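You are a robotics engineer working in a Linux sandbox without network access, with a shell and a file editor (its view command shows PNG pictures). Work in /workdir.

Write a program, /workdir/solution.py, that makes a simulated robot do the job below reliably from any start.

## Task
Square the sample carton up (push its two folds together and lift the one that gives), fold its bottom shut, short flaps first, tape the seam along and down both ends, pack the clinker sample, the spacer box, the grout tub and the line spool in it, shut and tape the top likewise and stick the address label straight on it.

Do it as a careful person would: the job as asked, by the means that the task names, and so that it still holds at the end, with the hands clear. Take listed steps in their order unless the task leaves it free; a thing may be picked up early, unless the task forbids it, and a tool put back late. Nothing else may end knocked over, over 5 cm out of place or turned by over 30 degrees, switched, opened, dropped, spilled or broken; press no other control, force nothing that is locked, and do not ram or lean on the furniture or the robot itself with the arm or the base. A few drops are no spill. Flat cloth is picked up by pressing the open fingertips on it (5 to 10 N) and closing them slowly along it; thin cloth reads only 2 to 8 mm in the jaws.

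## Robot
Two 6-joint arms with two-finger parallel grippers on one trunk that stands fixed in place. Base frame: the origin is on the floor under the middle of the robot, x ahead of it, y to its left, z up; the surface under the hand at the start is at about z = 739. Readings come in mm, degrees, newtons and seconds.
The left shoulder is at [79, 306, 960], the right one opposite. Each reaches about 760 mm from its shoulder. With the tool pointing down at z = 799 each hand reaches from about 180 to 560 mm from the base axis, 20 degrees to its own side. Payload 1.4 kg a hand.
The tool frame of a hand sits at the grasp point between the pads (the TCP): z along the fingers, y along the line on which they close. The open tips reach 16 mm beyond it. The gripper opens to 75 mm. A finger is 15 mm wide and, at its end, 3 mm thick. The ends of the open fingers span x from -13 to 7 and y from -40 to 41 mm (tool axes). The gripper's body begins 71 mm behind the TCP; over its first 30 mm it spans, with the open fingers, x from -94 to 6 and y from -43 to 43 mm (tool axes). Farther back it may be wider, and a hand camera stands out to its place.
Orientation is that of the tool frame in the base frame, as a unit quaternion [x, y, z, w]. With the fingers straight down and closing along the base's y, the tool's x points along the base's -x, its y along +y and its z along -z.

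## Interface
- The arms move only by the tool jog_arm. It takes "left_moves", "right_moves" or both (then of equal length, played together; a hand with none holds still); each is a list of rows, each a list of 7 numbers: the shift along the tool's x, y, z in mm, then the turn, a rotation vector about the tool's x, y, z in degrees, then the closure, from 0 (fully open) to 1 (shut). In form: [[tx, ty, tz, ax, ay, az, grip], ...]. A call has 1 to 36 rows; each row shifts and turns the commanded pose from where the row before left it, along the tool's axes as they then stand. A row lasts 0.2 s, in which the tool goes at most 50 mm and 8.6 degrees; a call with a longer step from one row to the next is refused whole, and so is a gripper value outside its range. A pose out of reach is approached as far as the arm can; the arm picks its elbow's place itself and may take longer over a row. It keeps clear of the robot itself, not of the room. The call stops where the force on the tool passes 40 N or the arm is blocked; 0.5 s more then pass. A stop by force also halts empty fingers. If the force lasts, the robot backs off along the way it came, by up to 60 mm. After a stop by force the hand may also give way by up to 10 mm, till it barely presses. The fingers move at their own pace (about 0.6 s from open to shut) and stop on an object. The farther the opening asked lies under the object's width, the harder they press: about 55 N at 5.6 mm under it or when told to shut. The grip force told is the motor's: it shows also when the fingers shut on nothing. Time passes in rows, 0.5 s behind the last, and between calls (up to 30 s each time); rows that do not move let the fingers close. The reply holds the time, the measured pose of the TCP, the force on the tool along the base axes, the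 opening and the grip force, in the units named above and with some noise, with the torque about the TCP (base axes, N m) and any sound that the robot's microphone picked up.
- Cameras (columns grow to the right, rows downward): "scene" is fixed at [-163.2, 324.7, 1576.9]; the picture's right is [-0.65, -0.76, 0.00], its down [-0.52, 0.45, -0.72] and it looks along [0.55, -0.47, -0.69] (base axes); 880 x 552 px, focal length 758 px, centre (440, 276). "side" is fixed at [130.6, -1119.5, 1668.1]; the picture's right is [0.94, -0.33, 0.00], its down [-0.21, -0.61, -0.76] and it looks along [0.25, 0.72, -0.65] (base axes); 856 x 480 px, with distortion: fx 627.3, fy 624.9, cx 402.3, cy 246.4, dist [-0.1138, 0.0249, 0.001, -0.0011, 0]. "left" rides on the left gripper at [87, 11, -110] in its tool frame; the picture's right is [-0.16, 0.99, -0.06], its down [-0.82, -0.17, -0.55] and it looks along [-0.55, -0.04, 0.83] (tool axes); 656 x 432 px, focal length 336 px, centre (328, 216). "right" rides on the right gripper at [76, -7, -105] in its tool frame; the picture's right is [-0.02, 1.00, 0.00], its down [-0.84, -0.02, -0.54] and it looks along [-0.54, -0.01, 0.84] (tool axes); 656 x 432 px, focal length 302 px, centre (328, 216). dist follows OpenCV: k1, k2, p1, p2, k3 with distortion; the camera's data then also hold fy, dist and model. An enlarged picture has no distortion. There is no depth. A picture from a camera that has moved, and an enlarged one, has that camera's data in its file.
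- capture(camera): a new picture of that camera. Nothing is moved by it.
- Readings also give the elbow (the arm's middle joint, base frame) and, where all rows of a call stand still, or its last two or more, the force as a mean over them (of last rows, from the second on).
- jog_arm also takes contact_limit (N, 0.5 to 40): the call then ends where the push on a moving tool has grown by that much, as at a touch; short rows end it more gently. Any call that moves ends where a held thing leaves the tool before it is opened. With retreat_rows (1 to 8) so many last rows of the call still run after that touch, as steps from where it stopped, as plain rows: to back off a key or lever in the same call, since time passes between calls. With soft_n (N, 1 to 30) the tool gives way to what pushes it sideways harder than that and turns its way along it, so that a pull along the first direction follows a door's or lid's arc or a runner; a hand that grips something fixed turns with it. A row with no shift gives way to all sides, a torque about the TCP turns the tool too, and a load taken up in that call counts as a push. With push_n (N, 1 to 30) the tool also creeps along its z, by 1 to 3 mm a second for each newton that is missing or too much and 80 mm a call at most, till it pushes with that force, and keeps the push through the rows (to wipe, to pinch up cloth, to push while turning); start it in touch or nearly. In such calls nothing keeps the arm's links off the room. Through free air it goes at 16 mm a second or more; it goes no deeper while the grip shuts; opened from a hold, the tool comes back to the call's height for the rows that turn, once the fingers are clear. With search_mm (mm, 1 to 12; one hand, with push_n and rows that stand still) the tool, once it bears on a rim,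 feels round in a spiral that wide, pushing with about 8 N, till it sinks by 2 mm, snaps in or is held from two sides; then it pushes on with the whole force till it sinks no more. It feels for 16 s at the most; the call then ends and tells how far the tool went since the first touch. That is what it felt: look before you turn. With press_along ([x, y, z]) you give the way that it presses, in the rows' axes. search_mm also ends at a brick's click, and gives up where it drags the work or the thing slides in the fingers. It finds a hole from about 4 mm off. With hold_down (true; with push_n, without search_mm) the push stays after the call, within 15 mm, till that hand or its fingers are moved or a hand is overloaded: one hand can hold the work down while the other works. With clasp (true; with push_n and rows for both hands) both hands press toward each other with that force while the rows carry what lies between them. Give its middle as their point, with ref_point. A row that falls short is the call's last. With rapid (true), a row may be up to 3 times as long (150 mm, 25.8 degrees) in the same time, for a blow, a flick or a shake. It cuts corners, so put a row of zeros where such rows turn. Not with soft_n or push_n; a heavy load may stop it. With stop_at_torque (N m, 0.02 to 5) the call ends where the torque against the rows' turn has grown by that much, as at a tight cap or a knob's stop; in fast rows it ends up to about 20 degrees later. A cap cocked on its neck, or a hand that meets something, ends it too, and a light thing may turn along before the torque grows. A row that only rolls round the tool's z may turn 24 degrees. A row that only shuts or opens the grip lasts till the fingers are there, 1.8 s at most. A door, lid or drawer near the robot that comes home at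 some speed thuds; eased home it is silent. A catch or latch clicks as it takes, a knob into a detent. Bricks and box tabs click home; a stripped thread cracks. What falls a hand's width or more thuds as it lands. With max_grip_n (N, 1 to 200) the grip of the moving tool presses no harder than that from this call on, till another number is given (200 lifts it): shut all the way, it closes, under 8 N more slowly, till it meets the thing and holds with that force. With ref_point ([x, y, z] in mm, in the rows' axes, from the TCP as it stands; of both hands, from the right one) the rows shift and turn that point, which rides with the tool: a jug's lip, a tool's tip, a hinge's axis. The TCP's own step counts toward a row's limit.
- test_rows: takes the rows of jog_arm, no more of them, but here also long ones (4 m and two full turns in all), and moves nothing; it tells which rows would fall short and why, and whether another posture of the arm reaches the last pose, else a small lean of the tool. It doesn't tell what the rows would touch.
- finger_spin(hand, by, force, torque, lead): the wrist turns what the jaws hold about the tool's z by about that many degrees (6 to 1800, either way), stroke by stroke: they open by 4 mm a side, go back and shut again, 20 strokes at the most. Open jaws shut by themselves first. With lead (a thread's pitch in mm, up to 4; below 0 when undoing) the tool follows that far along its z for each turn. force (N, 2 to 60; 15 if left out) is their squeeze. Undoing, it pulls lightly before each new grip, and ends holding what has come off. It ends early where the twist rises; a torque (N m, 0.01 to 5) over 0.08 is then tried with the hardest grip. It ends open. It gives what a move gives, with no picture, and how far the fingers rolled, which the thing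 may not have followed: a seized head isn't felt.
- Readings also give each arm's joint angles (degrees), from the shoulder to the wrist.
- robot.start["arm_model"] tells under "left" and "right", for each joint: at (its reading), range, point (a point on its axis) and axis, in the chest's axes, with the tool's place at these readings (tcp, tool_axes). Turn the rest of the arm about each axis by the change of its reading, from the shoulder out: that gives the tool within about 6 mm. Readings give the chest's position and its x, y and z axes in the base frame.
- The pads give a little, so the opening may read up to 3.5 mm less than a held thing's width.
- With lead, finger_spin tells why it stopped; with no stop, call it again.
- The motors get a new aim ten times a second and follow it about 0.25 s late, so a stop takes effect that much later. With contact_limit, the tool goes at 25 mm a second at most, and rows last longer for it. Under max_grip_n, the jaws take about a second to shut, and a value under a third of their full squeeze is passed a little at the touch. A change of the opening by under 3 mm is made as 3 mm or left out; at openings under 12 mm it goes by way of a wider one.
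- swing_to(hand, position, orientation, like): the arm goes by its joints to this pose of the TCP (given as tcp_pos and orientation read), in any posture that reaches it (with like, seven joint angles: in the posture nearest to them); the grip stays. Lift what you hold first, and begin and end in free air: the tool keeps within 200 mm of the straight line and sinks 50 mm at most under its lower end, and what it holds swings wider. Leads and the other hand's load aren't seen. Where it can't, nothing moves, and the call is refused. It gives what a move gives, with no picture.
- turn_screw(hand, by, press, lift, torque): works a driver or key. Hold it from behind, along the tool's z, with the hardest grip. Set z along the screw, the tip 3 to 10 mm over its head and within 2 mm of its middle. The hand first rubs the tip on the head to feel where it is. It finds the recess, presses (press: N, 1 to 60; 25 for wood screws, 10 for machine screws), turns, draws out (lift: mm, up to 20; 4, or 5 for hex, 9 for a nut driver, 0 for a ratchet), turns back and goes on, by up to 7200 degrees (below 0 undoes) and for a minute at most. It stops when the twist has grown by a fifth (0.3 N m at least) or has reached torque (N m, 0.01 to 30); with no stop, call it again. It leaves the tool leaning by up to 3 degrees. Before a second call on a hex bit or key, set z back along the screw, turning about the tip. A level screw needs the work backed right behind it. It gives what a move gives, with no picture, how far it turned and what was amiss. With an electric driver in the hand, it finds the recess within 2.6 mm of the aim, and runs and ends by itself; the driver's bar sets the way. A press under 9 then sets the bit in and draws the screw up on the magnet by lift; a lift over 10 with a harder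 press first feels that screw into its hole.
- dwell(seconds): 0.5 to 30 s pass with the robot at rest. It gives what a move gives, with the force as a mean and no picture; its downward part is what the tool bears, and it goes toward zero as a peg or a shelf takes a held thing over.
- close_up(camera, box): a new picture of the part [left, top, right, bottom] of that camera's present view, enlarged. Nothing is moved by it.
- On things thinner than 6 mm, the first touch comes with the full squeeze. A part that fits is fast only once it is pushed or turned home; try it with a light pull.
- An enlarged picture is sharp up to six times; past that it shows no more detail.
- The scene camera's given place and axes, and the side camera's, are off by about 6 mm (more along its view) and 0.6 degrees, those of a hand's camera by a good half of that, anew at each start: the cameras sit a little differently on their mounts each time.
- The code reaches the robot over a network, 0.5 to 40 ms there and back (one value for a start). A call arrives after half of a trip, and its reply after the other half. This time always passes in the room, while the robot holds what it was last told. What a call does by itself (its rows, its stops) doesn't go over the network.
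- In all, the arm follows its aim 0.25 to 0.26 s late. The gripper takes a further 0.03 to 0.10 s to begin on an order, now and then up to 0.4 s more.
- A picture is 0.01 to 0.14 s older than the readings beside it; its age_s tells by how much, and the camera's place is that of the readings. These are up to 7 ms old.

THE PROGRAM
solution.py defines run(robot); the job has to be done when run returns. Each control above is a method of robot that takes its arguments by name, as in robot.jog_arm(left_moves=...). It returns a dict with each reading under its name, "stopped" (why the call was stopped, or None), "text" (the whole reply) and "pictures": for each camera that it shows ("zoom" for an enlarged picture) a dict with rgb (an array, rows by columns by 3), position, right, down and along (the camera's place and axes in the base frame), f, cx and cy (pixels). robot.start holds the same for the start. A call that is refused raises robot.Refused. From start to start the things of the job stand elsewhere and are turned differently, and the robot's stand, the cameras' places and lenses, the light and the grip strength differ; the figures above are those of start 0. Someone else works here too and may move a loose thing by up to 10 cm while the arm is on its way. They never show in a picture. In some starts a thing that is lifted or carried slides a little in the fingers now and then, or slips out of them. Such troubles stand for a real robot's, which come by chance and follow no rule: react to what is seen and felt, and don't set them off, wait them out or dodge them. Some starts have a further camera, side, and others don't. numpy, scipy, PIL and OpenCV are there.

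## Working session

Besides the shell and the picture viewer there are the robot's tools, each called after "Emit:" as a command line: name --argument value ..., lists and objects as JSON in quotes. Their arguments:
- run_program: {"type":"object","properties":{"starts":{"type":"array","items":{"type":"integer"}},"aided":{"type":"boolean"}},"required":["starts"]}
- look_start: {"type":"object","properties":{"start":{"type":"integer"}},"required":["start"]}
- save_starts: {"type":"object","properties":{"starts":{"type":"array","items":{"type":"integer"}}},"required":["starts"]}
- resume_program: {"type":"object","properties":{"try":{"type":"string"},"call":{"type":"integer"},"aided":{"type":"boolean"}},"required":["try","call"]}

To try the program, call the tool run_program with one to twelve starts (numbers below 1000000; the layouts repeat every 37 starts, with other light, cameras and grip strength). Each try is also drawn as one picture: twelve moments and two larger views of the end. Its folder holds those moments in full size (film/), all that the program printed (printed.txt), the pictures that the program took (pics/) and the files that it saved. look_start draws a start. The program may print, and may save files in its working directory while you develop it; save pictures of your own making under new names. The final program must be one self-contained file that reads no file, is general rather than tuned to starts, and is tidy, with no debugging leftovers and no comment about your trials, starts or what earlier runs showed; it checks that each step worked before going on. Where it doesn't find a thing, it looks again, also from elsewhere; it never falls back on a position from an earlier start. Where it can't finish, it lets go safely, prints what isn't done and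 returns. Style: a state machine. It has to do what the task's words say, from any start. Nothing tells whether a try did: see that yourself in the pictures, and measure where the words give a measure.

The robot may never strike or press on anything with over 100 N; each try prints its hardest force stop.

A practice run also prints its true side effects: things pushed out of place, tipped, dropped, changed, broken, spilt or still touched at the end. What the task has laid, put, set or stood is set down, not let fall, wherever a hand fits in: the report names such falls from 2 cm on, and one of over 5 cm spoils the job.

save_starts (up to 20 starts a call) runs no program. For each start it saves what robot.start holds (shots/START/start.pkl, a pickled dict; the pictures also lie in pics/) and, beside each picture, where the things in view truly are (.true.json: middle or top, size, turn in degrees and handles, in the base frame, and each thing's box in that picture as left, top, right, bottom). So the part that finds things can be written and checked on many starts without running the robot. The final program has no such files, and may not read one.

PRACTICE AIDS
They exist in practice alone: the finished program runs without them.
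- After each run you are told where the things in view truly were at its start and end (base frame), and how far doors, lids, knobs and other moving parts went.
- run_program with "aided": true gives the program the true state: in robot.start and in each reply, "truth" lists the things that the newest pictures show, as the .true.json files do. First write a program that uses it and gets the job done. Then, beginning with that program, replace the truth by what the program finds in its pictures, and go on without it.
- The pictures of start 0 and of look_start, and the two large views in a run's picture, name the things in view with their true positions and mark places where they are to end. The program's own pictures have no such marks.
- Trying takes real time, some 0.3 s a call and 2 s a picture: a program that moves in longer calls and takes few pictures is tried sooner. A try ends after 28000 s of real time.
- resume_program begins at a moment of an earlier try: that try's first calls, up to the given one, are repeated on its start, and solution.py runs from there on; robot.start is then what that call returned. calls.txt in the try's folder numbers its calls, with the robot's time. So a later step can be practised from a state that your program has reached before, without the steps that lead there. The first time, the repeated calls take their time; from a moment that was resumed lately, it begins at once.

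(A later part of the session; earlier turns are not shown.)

```bash
cd /workdir && cat src/k_job.py | sed -n 361,700p
```

```text
        """Move the carton between both hands, each of which takes one of its ways."""
        legs = {hand: hand.choose(ways(hand), purpose, 75) for hand in self.rig.hands[::-1]}
        for hand in legs:
            hand.reach(legs[hand]["reach"], 75)
        for leg in ("clasp", "lead", "leave"):
            self.rig.move({hand: way[leg] for hand, way in legs.items()}, step=9, turn=6, hold=2)
            probe(self, leg)

    def pinch(self, *hands, widest=6):
        for hand in hands:
            hand.jaws = 0
        self.rig.move({hand: [hand.aim] for hand in hands}, hold=3, max_grip_n=200.0)
        if not all(1.2 < hand.width < widest for hand in hands):
            raise Trouble("the fingers did not get the flap")

    def bend(self, targets):
        self.left.move(*targets, step=8, turn=5, hold=2)
        if not 1.2 < self.left.width < 8 or gap(self.left.tool, self.left.aim.tool)[0] > 20:
            raise Trouble("the flap does not follow the left hand")

    def unpinch(self, legs):
        self.left.jaws = 24
        self.left.move(*legs["open"], hold=2)
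        self.left.leave(legs["leave"], 10)

    def gun_room(self, place):
        """How well the gun can be taken up for work from a place; a hand that has to lean far counts against it."""
        tool, _, room = self.porter.pick_up(self.right, GUN, WORKING_GRIP, place)
        return room - 20 * (abs(tool[2, 1]) > 0.2)

    def lay_gun(self):
        """Lay a gun that has come to stand upright on its side again."""
        hand, gun = self.right, placed(*self.scene.places[GUN][:3])
        ways = (toppling(hand, gun, pointing(hand.bearing(gun[:3, 3]) + aside, pitch, roll))
                for pitch, aside, roll in itertools.product((0, 15, 30, 45), (0, -30, 30), (0, 90, -90, 180)))

        def score(legs):
            return min(hand.margin(whole(legs), self.rig.obstacles("backdrop", GUN), 0), hand.margin(legs["reach"], self.rig.things[GUN], 0))

        legs = choose(ways, score, "lay the tape gun down", 8, -8)
        hand.reach(legs["reach"], 0)
        hand.move(*legs["push"], step=5, hold=2)
        hand.leave(legs["leave"])
        self.scene.note(GUN, (*apply(gun, 85 * Y)[:2], heading(gun[:, 0]), 0))
        self.scene.locate(GUN, hand)
        return self.decide

    def ready_gun(self):
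        """Turn the gun on the bench, if need be, so that the hand can take it the right way round."""
        here = self.scene.places[GUN][:3]
        if self.gun_room(here) > 8:
            return self.fold_short
        turns = [turn for turn in range(-180, 180, 10) if -20 < wrap(here[2] + turn) < 130]
        shifts = itertools.product(range(-210, 121, 30), range(-180, 151, 30), turns)
        places = self.porter.free_places(GUN, here + sorted(shifts, key=norm), work_space(self.work_place))
        self.shift_gun(place for place in places if self.gun_room(place) > 14 and self.gun_room(place - 6 * Z) > 14)
        return self.ready_gun

    def lead_long_flaps(self, way, purpose):
        """Pinch a long flap with each hand and lead both through the legs of a way."""
        (left, right), carton = self.rig.hands, self.scene.carton
        grips = {left: ((20, 60), (10, 64), (10, 68), (50, 62)), right: ((-10, 10), (-10, 20), (-10, 30), (-40, 20))}
        legs = {hand: hand.choose((way(hand, carton, *grip) for grip in grips[hand]), purpose, 40) for hand in grips}

        def both(leg):
            return {hand: legs[hand][leg] for hand in legs}

        for hand in legs:
            hand.reach(legs[hand]["reach"], 40)
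        self.pinch(left, right)
        self.rig.move(both("press"), step=6, turn=4, hold=14)
        probe(self, 'apart')
        self.rig.move(both("ease"), step=8, hold=1)
        left.jaws = right.jaws = 30
        self.rig.move({hand: [hand.aim] for hand in legs}, hold=2)
        self.rig.move(both("leave"), step=12)

    def true_up(self):
        """Square up an upright carton that has sprung back too far."""
        self.lead_long_flaps(shearing, "true the carton up")
        self.scene.note_carton(Carton(*self.scene.carton.place, False, False, 86))
        self.watch(self.right)
        self.inspect(shift=10, turn=5, corner=8, flaps=4)
        return self.decide

    def spread(self):
        """Bend the long flaps apart, so that they stay clear of the short ones and of what is packed."""
        self.lead_long_flaps(spreading, "spread the flaps")
        self.scene.expect({FRONT: -8, BACK: -8})
        self.watch(self.right)
        self.inspect(shift=8, turn=3, corner=0 if self.scene.carton.sealed else 4, flaps=4)
        self.flaps_apart = True
        return self.decide

    def fold_short(self):
        """Fold a short flap that still stands, so far down that it stays low."""
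        hand, carton = self.right, self.scene.carton
        if carton.flaps[:2].min() > 58:
            return self.hold_shut if carton.flaps.min() > 72 else self.fold_long
        k = int(carton.flaps[1] <= 58)
        legs = hand.choose((short_fold(hand, carton.frame, 1 - 2 * k, carton.flaps[k], pitch) for pitch in (15, 20, 10, 30, 40)),
                           "fold a short flap", 40)
        self.watch(self.left)
        hand.reach(legs["reach"], 50)
        self.pinch(hand)
        hand.move(*legs["fold"], step=8, turn=5)
        for (*_, hand.jaws), aim in zip(UNPINCHING, legs["open"]):
            hand.move(aim, step=12, turn=7)
        hand.move(*legs["press"], step=8, hold=10)
        probe(self, 'pressed')
        hand.move(*legs["leave"], step=12)
        self.scene.expect({k: 70})
        if self.inspect(shift=10, turn=4, corner=4, flaps=3, unknown=[k]).flaps[k] < 10:
            self.flaps_apart = False
        return self.decide

    def fold_long(self):
        """Fold the long flaps with the left hand while the right one keeps down what is shut."""
        left, right = self.rig.hands
        carton = self.scene.carton
        back, front = (left.choose((long_fold(left, carton.frame, way, carton.flaps[k], pitch) for pitch in (72, 78, 84, 90)),
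                                   "fold a long flap", 40) for way, k in ((1, BACK), (-1, FRONT)))
        iron = right.choose((ironing(right, carton.frame, lean) for lean in (14, 20, 26, 32, 38)), "keep the short flaps down")
        keep = right.choose((keeping(right, carton.frame, lean) for lean in (0, 4, 8, 12, 16, 24)), "keep the long flaps down", 45)
        left.reach(back["reach"], 40)
        self.pinch(left)
        right.travel(iron["reach"][0], 0)
        if carton.flaps[2:].max() < 22:
            right.move(*iron["reach"][1:], step=12, hold=2)
            probe(self, 'iron')
            self.bend(back["begin"])
            right.move(*iron["leave"], step=20)
        self.bend(back["fold"])
        right.move(*keep["reach"], step=12)
        probe(self, 'back')
        self.unpinch(back)
        right.move(*keep["back"], step=8)
        self.scene.expect({LEFT: 90, RIGHT: 90, BACK: 90})
        left.reach(front["reach"], 40)
        self.pinch(left)
        self.bend(front["begin"])
        self.bend(front["fold"])
        probe(self, 'front')
        right.move(*keep["lift"], step=10)
        right.jaws = 45
        right.move(*keep["spread"], step=8, hold=1)
        right.settle()
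        right.move(*keep["both"], step=8, hold=1)
        probe(self, 'both')
        self.unpinch(front)
        probe(self, 'out')
        right.move(*keep["shut"], step=8, hold=1)
        probe(self, 'shut')
        self.scene.expect({FRONT: 90})
        return self.hold_shut

    def hold_shut(self):
        """Take both long flaps over with the left hand, so that the right one is free for the gun."""
        left, right = self.rig.hands
        box = self.follow(shift=10, corner=2).frame
        self.fork = left.choose((forking(left, box, pitch) for pitch in (45, 52, 60)), "hold the long flaps", 49, [right.aim])
        left.reach(self.fork["reach"], 49)
        for aim in self.fork["press"]:
            left.move(aim, step=10)
        right.leave([right.aim.tool, shifted(right.aim.tool, 15 * Z)])
        self.watch(right)
        if self.follow(unknown=(FRONT, BACK)).flaps.min() < 72:
            raise Trouble("the long flaps are not shut")
        self.scene.expect({FRONT: 90, BACK: 90})
        return self.tape

    def tape(self):
        """Tape the seam from the right wall to the left one; halfway the left hand makes room and holds a corner."""
        left, right = self.rig.hands
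        gun = self.porter.approach(GUN, lambda: self.porter.plan(GUN, [right], Site([self.scene.places[GUN]]), [WORKING_GRIP]))
        gun = self.porter.take(gun)
        skew = np.clip(0.7 * (self.work_place[2] - self.scene.carton.place[2]), -2, 4)
        right.travel(taping(right, self.scene.carton.frame, gun.grip, skew)["reach"][0], step=25)
        right.settle()
        box, grip = self.follow().frame, self.porter.true_grip(gun)
        legs = taping(right, box, grip, skew)
        holds = (pressing(left, box, spot, pointing(yaw, pitch, roll), 16)
                 for spot, pitch, yaw, roll in itertools.product(((60, 82), (64, 88), (70, 98)), (68, 75), (-122, -129), (-70, -50)))
        hold = left.choose(holds, "hold the carton for taping", 0, [aim for leg in list(legs)[4:] for aim in legs[leg]])
        right.move(legs["reach"][-1], step=15)
        right.settle()
        heard = right.move(*legs["stick"], step=8, hold=5)
        probe(self, 'stick')
        if "rip" not in heard and not any("rip" in right.move(aim, step=6, hold=3) for aim in legs["urge"]):
            raise Trouble("the tape did not take")
        heard = right.move(*legs["begin"], step=6, turn=4)
        if gap(right.tool, right.aim.tool)[0] > 28:
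            raise Trouble("the gun is caught")
        left.leave(self.fork["leave"])
        left.reach(hold["reach"], 0)
        for aim in hold["press"]:
            left.move(aim, step=10)
        heard += right.move(*legs["along"], step=7, turn=4)
        self.tape_end(box, grip, skew)
        self.strip = "broken" if "snap" in heard else "whole"
        right.move(*legs["leave"], step=15)
        left.leave(hold["leave"])
        left.travel(REST["left"])
        self.porter.put(gun._replace(put=gun.put @ inverse(gun.grip) @ self.porter.true_grip(gun)), 30)
        return self.check_tape

    def tape_end(self, box, grip, skew):
        """Roll over the left edge and down the wall, pulling harder where the gun stays behind, and cut the tape."""
        hand, roller, drag = self.right, apply(inverse(grip), ROLLER + 29 * Z), 0.4
        for leg, way in (("edge", box[:3, 1]), ("end", -Z)):
            hand.move(*taping(hand, box, grip, skew, drag)[leg], step=5, turn=4, hold=1)
            for _ in range(3):
                distance, force = hand.lag(roller, way)
                probe(self, '%s lag %.0f' % (leg, distance))
                if distance < 4:
                    break
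                drag = min(drag + force, 8)
                hand.move(taping(hand, box, grip, skew, drag)[leg][-1], step=7, turn=4, hold=1)
        for aim in taping(hand, box, grip, skew, drag)["cut"]:
            heard = hand.move(aim, step=8, turn=3, hold=1)
            probe(self, 'cut')
            if "snap" in heard:
                break

    def check_tape(self):
        """Look at the new strip, also from the right, where no fixed camera may see it."""
        wall = self.scene.carton.wall(RIGHT)
        view = self.scene.look(self.right, wall[:3, 3], 280, heading(-wall[:3, 0]) - self.right.bearing(wall[:3, 3]) - 15, 50)
        self.inspect()
        self.scene.views.append(view)
        strip, self.strip = self.strip, None
        if strip == "broken" or not all(self.scene.tape_shows()):
            raise Trouble("the tape does not lie along the seam and down both ends")
        return self.step_done()

    def tip_over(self):
        """Clasp the carton by its end walls and roll it onto its back, short of the feeder."""
        carton = self.scene.carton
        x, y = carried(inverse(carton.frame), outline(self.rig.things[FEEDER])).T[:2]
        pull = np.clip(280 - x[y < 150].min(initial=999), 144, 180)
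        leans = sorted(itertools.product((35, 50, 65, 80), (0, 10, 20, 30, 42)), key=lambda lean: lean[1] - lean[0])
        lying = Carton(*apply(carton.frame, (6, 22, 0))[:2], carton.place[2], True, True, carton.corner)
        self.rivals = [carton, lying]
        self.clasp(lambda hand: (tipping(hand, carton.frame, pull, *lean) for lean in leans), "tip the carton over")
        self.scene.note_carton(lying)
        self.inspect(shift=12, turn=5, flaps=3)
        return self.stand

    def pack(self):
        """Put the next item into its place in the carton, by way of the middle of the bench if it is out of reach."""
        name, carton = self.to_do[0].removeprefix("pack the "), self.scene.carton
        if all(abs(apply(inverse(carton.frame), (*self.scene.places[name][:2], 0))[:2]) < (80, 110)):
            return self.step_done()
        slot, tries = carton.frame[:3, :2] @ SLOTS[name], min(self.count(self.pack), 5)
        site = Site([carton.place + slot + 90 * Z], 8.0, (200 * Z - slot / 3, 120 * Z, 48 * Z), -10.0, 6.0)
        hands = self.rig.hands[::-1]
        holds = sorted(((self.porter.stance(hand, name, grip, site)[2], hand, grip) for hand in hands
                        for grip in handling(name, self.scene.places[name]).grips), key=lambda hold: -min(hold[0], site.enough))
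        least = max(min(holds[0][0], 3) - 2 * tries, -3)

        def handy(place):
            return any(room > least + 1 and self.porter.pick_up(hand, name, grip, place)[2] > 6 - tries
                       for room, hand, grip in holds[:4 * tries])

        if self.porter.plan(name, hands, site).margin < least:
            self.park(name, outline(carton.blocks()), handy)
        self.porter.bring(name, hands, site)
        self.scene.track()
        return self.step_done()

    def peel_label(self):
        """Peel the label off the feeder, held so that it can be laid along the seam."""
        left, box = self.left, self.scene.carton.frame
        self.scene.look(left, vec(*self.scene.places[FEEDER][:2], 75), 280)
        self.scene.locate(FEEDER, left)
        twists = [rot(roll * Z) @ rot(aside * Y) for aside in (0, -20, 20, -40, 40) for roll in (-90, 90)]
        ways = ((peeling(left, self.scene.places[FEEDER], pitch, twist), twist) for twist in twists for pitch in (72, 80, 64, 56))

        def score(way):
            return min(left.margin(whole(way[0]), self.rig.obstacles("backdrop", FEEDER), 26),
                       left.margin(whole(laying(left, box, 64, way[1])), self.rig.obstacles("backdrop", CARTON), 0))

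        legs, self.twist = choose(ways, score, "take the label", 10)
        left.reach(legs["reach"], 26)
        left.grip(0, hold=3)
        left.carry(string_of_balls(30 * Z, 110 * Z, 35, 3))
        left.move(*legs["peel"], step=6)
        return self.stick_label

    def stick_label(self):
        """Lay the label beside the seam, hold it down while the left hand draws out, and dab it on."""
        left, right = self.rig.hands
        box = self.scene.carton.frame
        left.travel(laying(left, box, 64, self.twist)["reach"][0], step=20)
        left.carry()
        left.settle()
        self.scene.views = self.scene.glance(box[:3, 3], 260)
        held = self.scene.label_place(box @ HELD_LABEL, (5, 5, 5, 5, 2, 4))
        if not held:
            raise Trouble("the label is not in the left hand")
        spot = box @ placed(*LABEL, -held[2]) @ pose(-held[0] * X)
        lay = left.choose((laying(left, spot, pitch, self.twist) for pitch in (64, 58, 70)), "lay the label")
        left.move(*lay["reach"], *lay["lay"], step=6)
        left.settle()
        probe(self, 'laid', True)
        axes = choose((pointing(yaw, pitch, roll) for pitch in (20, 35) for yaw in (50, 0, 90) for roll in (50, 0, -50)),
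                      lambda axes: right.margin(whole(pressing(right, box, LABEL, axes, 0)), self.rig.obstacles("backdrop", CARTON), 0),
                      "press the label")
        press = pressing(right, box, (LABEL[0], -20), axes, 12)
        right.reach(press["reach"], 0)
        right.move(*press["press"], step=8)
        left.jaws = 15
        left.move(*lay["open"], hold=3)
        left.leave(lay["leave"], 7)
        self.watch(left)
        right.move(*press["leave"], step=12)
        for y in range(-50, 51, 20):
            right.move(*whole(pressing(right, box, (LABEL[0], y), axes, 6)), step=14)
        box = self.inspect().frame
        if not self.scene.label_shows():
            raise Trouble("the label is not on the carton")
        stuck = self.scene.label_place(box @ pose((*LABEL, TOP + 1)), (8, 8, 0, 0, 0, 4))
        if stuck and abs(stuck[2]) > 8:
            print(f"The label lies {abs(stuck[2]):.0f} degrees askew.")
        return self.step_done()

    def tidy(self):
        """Put the gun back where it lay."""
        miss = self.scene.places[GUN][:3] - self.gun_home
        if norm(miss[:2]) < 25 and abs(wrap(miss[2])) < 12:
            return self.step_done()
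        shifts = itertools.product(range(-20, 21, 10), range(-20, 21, 10), (0, -8, 8))
        self.shift_gun(iter(self.gun_home + sorted(shifts, key=norm)))
        return self.tidy
```

```bash
cd /workdir && cat src/j_porter.py src/h_poses.py
```

```text
# ---------------------------------------------------------------- carrying things

Handling = collections.namedtuple("Handling", "width squeeze weight centre balls grips turns leans")
Transfer = collections.namedtuple("Transfer", "name hand grip take twist put goal site margin")
Site = collections.namedtuple("Site", "places floor descent play enough", defaults=(0.0, (70 * Z, 20 * Z), 10.0, 14.0))
Site.__doc__ = """Where a thing may be set down: places (x, y, yaw), their height, the way down, the jaws' play, the room asked."""
LOADS = {"clinker sample": (30, 2.5), "grout tub": (12, 0.8), "line spool": (15, 0.5), "spacer box": (10, 0.5)}  # squeeze, weight
REST = {"left": pose((260, 400, 210), pointing(20)), "right": pose((210, -490, 210), pointing(-50))}
WORKING_GRIP = pose((-86, HANDLE[1], 28), pointing(0, 10, 180))
GUN_GRIPS = ((-92, 30, 0), (-86, 45, 0), (-106, 15, 0), (-102, 50, 0), (-96, 40, 180), (-104, -20, 180))  # x, pitch, roll


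def outline(blocks, spacing=14):
    """Small balls along the edges of blocks."""
    points = np.vstack([apply(block.frame, edge_marks(block, spacing)[0] * block.half) for block in blocks])
    return np.column_stack([points, np.ones(len(points))])


def handling(name, place):
    """How a thing is held; its centre, its balls and the grips (tool poses) are given from under its middle."""
    if name == GUN:
        grips = [WORKING_GRIP, *(pose((x, HANDLE[1], 28), pointing(0, *angles)) for x, *angles in GUN_GRIPS)]
        return Handling(21, 200, 4.5, vec(-14, -10, 29), carried(pose(29 * Z), gun_balls()), grips, (0,), range(-25, 26, 5))
    width, height = place[-2:]
    tilts = (*sorted(range(-35, 36, 5), key=abs), 45, 55)
    grips = [pose((0, 0, max(height - 7, 22) + abs(tilt) / 9), pointing(0, tilt)) for tilt in tilts]
    return Handling(width, *LOADS[name], height / 2 * Z, outline(KINDS[name].shape(0, 0, 0, *place[3:])[:1]), grips,
                    range(0, 360, 15 if len(place) == 5 else 180), range(-10, 11, 5))


class Porter:
    """Takes loose things up and sets them down."""

    def __init__(self, rig, scene):
        self.rig, self.scene, self.under_way = rig, scene, None

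    def stance(self, hand, name, grip, site, others=()):
        """The best tool pose for holding a thing by a grip at one of a site's places, that place, and its margin."""
        how, blocks = handling(name, self.scene.places[name]), [*self.rig.obstacles("backdrop", name), *others]

        def tools():
            for lean, place, turn in itertools.product(sorted(how.leans, key=abs), site.places, how.turns):
                yield placed(*place[:2], place[2] + turn, site.floor) @ about(grip[:3, 3], lean * X) @ grip, place, lean

        def score(option):
            tool, _, lean = option
            margin = site.enough + 4
            for ups in ((0 * Z, *site.descent), np.linspace(*site.descent[:2], 5)[1:-1]):
                if margin > -3:
                    margin = min(margin, hand.margin([shifted(tool, up) for up in ups], blocks, how.width + site.play))
            return margin - abs(lean) * site.enough / 70

        (tool, place, _), margin = best_of(tools(), score, site.enough)
        return tool, place, margin

    def pick_up(self, hand, name, grip, place, others=()):
        return self.stance(hand, name, grip, Site([place]), others)

    def plan(self, name, hands, site, grips=None):
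        """The best way for one of the hands to bring a thing to a site; at need the shutting jaws twist the gun into line."""
        place = self.scene.places[name]
        twists = (0, -20, 20, -40, 40) if name == GUN and not grips else (0,)

        def transfers():
            for twist, hand, grip in itertools.product(twists, hands, grips or handling(name, place).grips):
                lined_up = apply(placed(*place[:3]) @ about(grip[:3, 3], twist * Z), (0, 0, 0)) + (place[2] + twist) * Z
                take, _, first = self.pick_up(hand, name, grip, lined_up)
                if twist:
                    first = min(first, hand.margin([take], self.rig.things[name][:1], 75), 2 - abs(twist) / 20)
                put, goal, second = self.stance(hand, name, grip, site) if first > -3 else (None, None, first)
                yield Transfer(name, hand, grip, take, twist, put, goal, site, min(first, second))

        return best_of(transfers(), lambda transfer: transfer.margin, site.enough)[0]

    def approach(self, name, planner):
        """Bring a hand over a thing, look again, and plan anew for as long as the thing turns out to lie elsewhere."""
        for _ in range(4):
            transfer, before = planner(), self.scene.places[name]
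            if transfer.margin < -3:
                raise Trouble(f"no hand can get at the {name}")
            hand = transfer.hand
            hand.travel(shifted(transfer.take, 70 * Z), 75)
            hand.settle()
            if self.scene.locate(name, hand) < 6:
                now = self.scene.places[name]
                turn = wrap(now[2] - before[2], 180) if len(KINDS[name].yaws) > 1 else 0
                take = placed(*now[:2], turn) @ inverse(placed(*before[:2], 0)) @ transfer.take
                if gap(hand.tool, take)[0] > 80:
                    hand.travel(shifted(take, 70 * Z))
                return transfer._replace(take=take @ pose(self.scene.miss(name, hand) @ take[:2, 1] * Y))
        raise Trouble(f"the {name} does not stay in its place")

    def take(self, transfer):
        """Lift a thing and return the transfer as it then stands: leaning fingers may hold it level, by two opposite edges."""
        name, hand, grip, tool = transfer[:4]
        how, slant = handling(name, self.scene.places[name]), abs(tool[2, 1])
        others = self.rig.obstacles("bench", "backdrop", name)
        openings = {play: min(75, how.width + 2 * play + 30 * slant + 0.7 * abs(transfer.twist)) for play in (12, 9, 6)}
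        hand.jaws = opening = openings[max(openings, key=lambda play: min(play, hand.margin([tool], others, openings[play])))]
        for aside in (0, 7, -7):
            tool = transfer.take @ pose(aside * Y)
            hand.move(shifted(tool, 45 * Z), step=8)
            hand.settle()
            hand.move(tool, step=10)
            print('  down', aside, I(hand.tool[:3, 3] - tool[:3, 3]), 'open %.0f' % (opening - how.width))
            if hand.tool[2, 3] < tool[2, 3] + 8:
                break
            hand.move(shifted(tool, 60 * Z), step=15)
        else:
            raise Trouble(f"the {hand.side} hand does not get down round the {name}")
        hand.settle()
        hand.grip(0, how.squeeze, hold=3)
        if not -7 < hand.width - how.width < 7 + 20 * slant:
            hand.grip(opening)
            hand.move(shifted(tool, 70 * Z), step=15)
            raise Trouble(f"the {hand.side} hand did not get the {name}")
        if hand.width - how.width > 5:
            grip = inverse(placed(*self.scene.places[name][:3])) @ tool
            put, goal, _ = self.stance(hand, name, grip, transfer.site)
            transfer = transfer._replace(grip=grip, put=put, goal=goal)
        del self.rig.things[name]
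        self.under_way = transfer
        self.hold(name, hand, grip)
        hand.move(shifted(tool, 70 * Z), step=12)
        return transfer

    def hold(self, name, hand, grip):
        how = handling(name, self.scene.places[name])
        hand.carry(carried(inverse(grip), how.balls), how.weight, apply(inverse(grip), how.centre))

    def true_grip(self, transfer):
        """The grip as the cameras show it, for a thing may slide in the fingers."""
        name, hand, grip = transfer[:3]
        blocks, tool = KINDS[name].shape(0, 0, 0, *self.scene.places[name][3:]), hand.tool

        def slid(*slip):
            return grip @ pose(slip[:3], rot(slip[3:]))

        def shape(*slip):
            return [block.moved(tool @ inverse(slid(*slip))) for block in blocks]

        hand.carry()
        views, others = self.scene.glance((tool @ inverse(grip))[:3, 3], 200), self.rig.obstacles("bench", "backdrop")
        fits = (fit(shape, vec(-slide, 0, 0, 0, 0, 0), (6, 1, 4, 0.5, 4, 0.5), views, others) for slide in range(0, 91, 15))
        (slip, _), quality = best_of(fits, lambda result: result[1], 0.42)
        seen_slip(self, name, slip, quality, views, [block.moved(tool @ inverse(slid(*slip))) for block in blocks], hand, grip)
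        grip = slid(*slip) if quality > 0.3 else grip
        self.hold(name, hand, grip)
        return grip

    def put(self, transfer, slack=16):
        """Set a thing down and let go, unless it comes to rest more than the slack above its place."""
        name, hand, site = transfer.name, transfer.hand, transfer.site
        load = carried(transfer.put, hand.load)
        tool = shifted(transfer.put, (site.floor - 1 - (load[:, 2] - load[:, 3]).min()) * Z)
        way = [shifted(tool, up) for up in site.descent]
        hand.travel(way[0], step=25)
        for stop in way[1:]:
            hand.move(stop, step=15)
            hand.settle()
        hand.move(tool, step=6, hold=1)
        if hand.tool[2, 3] > tool[2, 3] + slack:
            raise Trouble(f"something is in the way of the {name}")
        hand.carry()
        hand.move(tool, step=5)
        hand.grip(hand.width + 11, hold=2)
        self.scene.note(name, (*transfer.goal[:3], *self.scene.places[name][3:]), site.floor)
        self.under_way = None
        hand.move(*way[::-1], step=15)

    def break_off(self):
        """Put a thing that is under way back where it lay, or look for it if it has slipped out."""
        transfer = self.under_way
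        name, hand, place = transfer.name, transfer.hand, self.scene.places[transfer.name]
        if hand.width > handling(name, place).width - 8:
            self.put(transfer._replace(put=transfer.take, goal=place, site=Site([place])), 42)
            return
        self.under_way = None
        hand.carry()
        below = hand.tool @ inverse(transfer.grip)
        self.scene.note(name, (*below[:2, 3], heading(below[:, 0]), *place[3:]))
        self.scene.locate(name, hand)

    def bring(self, name, hands, site):
        def planner():
            transfer = self.plan(name, hands, site)
            transfer.hand.other.travel(REST[transfer.hand.other.side])
            return transfer

        transfer = self.take(self.approach(name, planner))
        self.put(transfer)
        return transfer.hand

    def free_places(self, name, places, keep_out):
        """Those of the places (x, y, yaw) where a thing lies on the bench, clear of other things and of some balls."""
        sizes, others = self.scene.places[name][3:], self.rig.obstacles("bench", "backdrop", name)
        balls, on_bench = handling(name, self.scene.places[name]).balls, inverse(self.scene.edge)
        known = carried(on_bench, outline(self.rig.obstacles("bench", "backdrop")))[:, 1]
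        for room, place in itertools.product((20, 9), places):
            there = carried(placed(*place), balls)
            inward, along = carried(on_bench, there).T[:2]
            if 10 < inward.min() and inward.max() < 350 and known.min() < along.min() and along.max() < known.max() + 45:
                way_down = np.vstack([there + (0, 0, up, 0) for up in (0, 25, 50, 75)])
                if block_clearance(way_down, others) > room and block_clearance(keep_out, KINDS[name].shape(*place, *sizes)) > 10:
                    yield place


# ---------------------------------------------------------------- ways of the hands

TIP = vec(-3, 0, 16)
TOP, END = 54.5, 114.0
CLASP = vec(-66, 0, 34)
LABEL = (-37.0, 0.0)
HELD_LABEL = pose((LABEL[0], 9, TOP + 74), rot(40 * X))


def touching(hand, point, axes, force=(0, 0, 0), spot=TIP):
    """The aim that puts a spot of the hand on a point and exerts a force there."""
    tool = pose(point - axes[:3, :3] @ spot, axes)
    return hand.pushing(tool, point, np.asarray(force, float)) if any(force) else as_aim(tool)


def on(hand, frame, point, axes, down=0.0, spot=TIP):
    """The same with the point and the axes given in a frame, pressing downward."""
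    return touching(hand, apply(frame, point), frame[:3, :3] @ axes, -down * Z, spot)


def on_flap(box, across, y, aside, roll, droop=0, out=0):
    """The tool's pose on the back flap while that is in line with its wall."""
    return box @ pose(80 * across + vec(2, y, 110 + out), rot(droop * Y) @ pointing(-90, aside, roll))


def raising(lying, upright, y, aside, roll, droop, lean):
    """The way of a hand that takes a lying carton by its upper flap, rolls it upright and leaves it.

    The fingers start drooping against the flap and end leaning outward; the flap bends to suit.
    """
    foot = vec(-84, 0, -upright.frame[2, 3])
    path = [on_flap(lying.frame, lying.across, y, aside, roll, droop, 50 - droop / 2)]
    for angle in range(0, 91, 10):
        frame = blend(lying.frame @ about(foot, 90 * Y), upright.frame, min(1, angle / 60)) @ about(foot, (angle - 90) * Y)
        tool = on_flap(frame, lying.across, y, aside, roll, max(0, droop - angle) + min(0, 90 - angle - lean))
        path.append(shifted(tool, 6 * (0 < angle < 90) * Z))
    return path + [on_flap(upright.frame, upright.across, y, aside, roll, -lean - 8, 52)]


def clasping(hand, stages):
    """The legs of clasping the carton by its end walls and leading it through stages (frame, point of touch, lean).

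    The open hand sits astride a front corner, its outer finger pressing on the end wall.
    """
    def at(box, point, lean, force=0, out=0, back=0):
        axes = rot(-lean * Y) @ pointing(-90 * hand.way, 27, -90 * hand.way)
        point = apply(box, point + hand.way * (END + out) * Y + back * rot(-lean * Y)[:, 2])
        return touching(hand, point, box[:3, :3] @ axes, force * (0.1 * Z - hand.way * box[:3, 1]),
                        TIP + 37.5 * hand.way * np.sign(axes[1, 1]) * Y)

    first, last = stages[0], stages[-1]
    return {"reach": [at(*first, 0, 25, 30), at(*first, 0, 12)], "clasp": [at(*first), at(*first, 6)],
            "lead": [at(*stage, 6) for stage in stages[1:]], "leave": [at(*last), at(*last, 0, 15), at(*last, 0, 25, 45)]}


def tipping(hand, box, pull, first, last):
    """The legs of pulling the carton's far edge near and rolling it over that edge; the hand's lean goes from first to last."""
    def point(angle):
        slide = np.interp(angle, (0, 40, 70, 90), (0, pull, pull, 210))
        return apply(about((84, 0, -130.5), angle * Y), CLASP) + (-slide, 0.6 * min(angle, 40), 0)

    return clasping(hand, [(box, point(angle), max(first - angle, last)) for angle in range(0, 91, 10)])


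def shoving(hand, start, goal, lean):
    """The legs of sliding the clasped carton from one frame to another."""
    return clasping(hand, [(blend(start, goal, share), CLASP, lean) for share in (0, 0.5, 1)])


def pinching(hand, box, way, angle, y, aside, up=0, force=(0, 0, 0)):
    """The aim at which a hand, leaning aside, has a long flap (way: 1 back, -1 front) from above."""
    flap = box @ pose((80 * way, 0, 50.5), rot(-angle * way * Y))
    return touching(hand, apply(flap, (2 * way, y, 54 + up)), flap[:3, :3] @ pointing(-90, aside), force)


def towing(hand, start, goal, drag, *grip):
    """The legs of drawing the carton by a long flap from one frame to another."""
    def at(box, *more):
        return pinching(hand, box, *grip, *more)

    way = (at(goal).tool - at(start).tool)[:3, 3]
    return {"reach": [at(start, 46), at(start)],
            "draw": [*(at(blend(start, goal, share), 0, drag * way / max(norm(way), 8)) for share in (0.5, 1)), at(goal)],
            "leave": [at(goal, 46)]}


def spreading(hand, carton, y, aside):
    """The legs of bending a long flap outward: the back one for the left hand, the front one for the right."""
    def at(angle, up=0, force=0):
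        return pinching(hand, carton.frame, hand.way, angle, y, aside, up, hand.way * force * carton.frame[:3, 0])

    return {"reach": [at(0, 46), at(0)], "press": [at(-10, 0, 1.5), at(-22, 0, 2.5)], "ease": [at(-8)], "leave": [at(-8, 46)]}


def shearing(hand, carton, y, aside):
    """The legs of leading a skewed upright carton, by the same flaps, so far the other way that it springs back square."""
    def at(corner, up=0, force=0):
        box = carton.frame @ pose(80 * hand.way * vec(sin(corner) - 1, -cos(corner), 0) + 50 * min(cos(corner), 0) * Y)
        return pinching(hand, box, hand.way, 0, y, aside, up, hand.way * force * box[:3, :3] @ (cos(corner), sin(corner), 0))

    return {"reach": [at(carton.corner, 46), at(carton.corner)], "press": [at(corner, 0, 2.5) for corner in (90, 105, 120, 137)],
            "ease": [at(112, 0, 1), at(88)], "leave": [at(88, 46)]}


UNPINCHING = ((67, 46, 14), (74, 28, 22), (82, 10, 30), (90, 0, 34))  # the flap's angle, the hand's tilt, the jaws' width


def short_fold(hand, box, way, start, pitch):
    """The legs of folding a short flap (way: 1 left, -1 right): pinched at first, then pressed by the outer finger."""
    def at(angle, tilt, width=34, down=0, reach=60):
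        point = apply(pose((0, 112 * way, 46.5), rot(angle * way * X)), (-25, 2 * way * (width > 0), reach))
        return on(hand, box, point, rot(tilt * way * X) @ pointing(0, pitch), down, TIP + way * width / 2 * Y)

    return {"reach": [at(start, start, 0, reach=110), at(start, start, 0)],
            "fold": [at(angle, angle, 0, 3) for angle in np.linspace(start, 60, 5)[1:]],
            "open": [at(*stage, 5) for stage in UNPINCHING],
            "press": [at(100, 0, down=6), at(113, 0, down=6)],
            "leave": [at(90, 0), at(66, 0), at(30, 0, reach=115)]}


def long_fold(hand, box, way, start, pitch):
    """The legs of folding a long flap (way: 1 back, -1 front), pinched at its left corner.

    The hand leaves still pressing down, so that the lower finger's rough side stays off the flap.
    """
    def at(angle, down=0, out=0, width=4):
        axes = pointing(-90, pitch)
        return on(hand, box @ pose((80 * way, 0, 50.5), rot(-angle * way * Y)), vec(way * width / 2, 76, 53) - out * axes[:, 2], axes, down)

    angles = np.linspace(start, 76, 8)
    return {"reach": [at(start, 0, 62), at(start)], "begin": [at(angle, 4) for angle in angles[:4]],
            "fold": [at(angle, 5) for angle in angles[4:]], "open": [at(76, 5, 0, 24)],
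            "leave": [at(77, 4, 18, 24), at(77, 0, 40, 24), at(72, 0, 56, 24)]}


def ironing(hand, box, lean):
    """The legs of keeping both short flaps down with the fingers' slanted backs."""
    def at(y, height, down=0):
        axes = rot(-max(lean, lean - 11 + 0.16 * height - 0.17 * y) * Y) @ pointing(90, 33, 180)
        return on(hand, box, (-8, y, 50.5 + height), axes, down, vec(-53, 0, -22))

    return {"reach": [at(-50, 115), at(0, 25), at(0, -5, 5)], "leave": [at(0, 20), at(-50, 60), at(-90, 110)]}


def keeping(hand, box, lean):
    """The legs of keeping the long flaps down at their right ends: first the back one, then both with a finger on each."""
    def at(x, height, down=0):
        axes = rot(-(lean + 0.3 * max(0, height - 20)) * Y) @ pointing(90, 15 - lean * x / 120, 180)
        return on(hand, box, (x, -76, TOP + height), axes, down, TIP - 10 * X)

    x = max(24, 15 + lean)
    return {"reach": [at(x, 45), at(x, 20 - x / 4), at(x, 20 - x / 4, 5)], "back": [at(x, 0, 12)], "lift": [at(x, 6), at(x, 42)],
            "spread": [at(0, 42)], "both": [at(0, 20), at(0, 18, 6)], "shut": [at(0, 4, 18)]}


def forking(hand, box, pitch):
    """The legs of holding both long flaps shut from the left."""
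    def at(y, height, down=0):
        return on(hand, box, (0, y, TOP + height), pointing(-90, pitch + (y - 60) / 4), down, TIP + 10 * X)

    return {"reach": [at(130, 45), at(60, 25)], "press": [at(60, 0, down) for down in (3, 11, 19)],
            "leave": [at(60, 0), at(66, 15), at(130, 45)]}


def pressing(hand, box, spot, axes, force):
    """The legs of pressing the shut fingers on a spot of the carton's top."""
    def at(height, down=0):
        return on(hand, box, (*spot, TOP + height), axes, down, TIP - np.clip(100 * axes[2], (-10, -3, 0), (10, 3, 0)))

    return {"reach": [at(30), at(8)], "press": [at(0, down) for down in np.linspace(0, force, 4)], "leave": [at(0), at(30)]}


def taping(hand, box, grip, skew, drag=0.4):
    """The legs of rolling the gun up the right wall, along the seam and down the left wall, and of tipping its blade in.

    The gun may be held a little askew, which keeps the arms apart if the carton is turned.
    """
    def at(y, z, facing, lean, force=0, off=0, pull=drag):
        normal, ahead = vec(0, sin(facing), cos(facing)), vec(0, cos(facing), -sin(facing))
        gun = box @ pose(vec(0, y, z) + (12 + off) * normal, rot(skew * Z) @ rot(-lean * X) @ axes_zx(-X, -Z)) @ pose(-ROLLER)
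        return hand.pushing(gun @ shifted(grip, -29 * Z), apply(gun, ROLLER), box[:3, :3] @ (pull * (force > 0) * ahead - force * normal))

    return {"reach": [at(-END, 25, -90, -28, off=40), at(-END, 0, -90, -30, off=12)],
            "stick": [at(-END, 0, -90, -30), at(-END, 0, -90, -30, 5.5, pull=0)],
            "urge": [at(-END, z, -90, -30 - z / 4, 5.5 + z / 6) for z in (5, 10, 15)],
            "begin": [at(-END, 30, -90, -30, 5), *(at(-END, TOP, facing, 6 + 0.4 * facing, 2) for facing in (-90, -60, -30, 0)),
                      at(-100, TOP, 0, 6, 6), at(-20, TOP, 0, 0, 6)],
            "along": [at(60, TOP, 0, 40, 6), at(100, TOP, 0, 59, 5)],
            "edge": [at(END + 11, TOP, 0, 59, 1.5)],
            "end": [at(END, 45, 90, 59, 1), at(END, 40, 90, 59, 5), at(END, 2, 90, 57, 5)],
            "cut": [at(END, z, 90, lean, 3.5, max(0, 42 - lean) / 2)
                    for z, lean in ((-6, 48), (-12, 41), (-16, 37), (-8, 35), (-2, 32), (4, 29), (12, 27))],
            "leave": [at(END, -2, 90, 40, off=24), at(END, 110, 90, 30, off=24), at(-60, TOP, 0, 0, off=50)]}


def toppling(hand, gun, axes):
    """The legs of easing an upright gun over onto its side plate, by the top of its roll."""
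    def at(y, z):
        return touching(hand, apply(gun, (0, y, z)), axes)

    return {"reach": [at(-62, 160), at(-62, 92)], "push": [at(-28, 92), at(50, 103)], "leave": [at(50, 170)]}


def peeling(hand, place, pitch, twist):
    """The legs of taking the label by its free end and peeling it off the feeder; twist turns the tool against the label."""
    def at(x, z):
        return on(hand, placed(*place, 75), (x, 0, z), pointing(0, pitch) @ twist)

    return {"reach": [at(-88, 22), at(-70, 8), at(-44, 0)], "peel": [at(-42, 15), at(-35, 40), at(-20, 70), at(-10, 100), at(-10, 140)]}


def laying(hand, box, pitch, twist):
    """The legs of laying the label beside the seam, far end first, and of drawing the fingers out from under it."""
    def at(y, height):
        return on(hand, box, (LABEL[0], y, TOP + height), pointing(-90, pitch) @ twist)

    return {"reach": [at(44, 100)], "lay": [at(44 - height ** 2 / 220, height) for height in (55, 40, 25, 12, 5)],
            "open": [at(44, 9)], "leave": [at(100, 9), at(150, 45)]}
```

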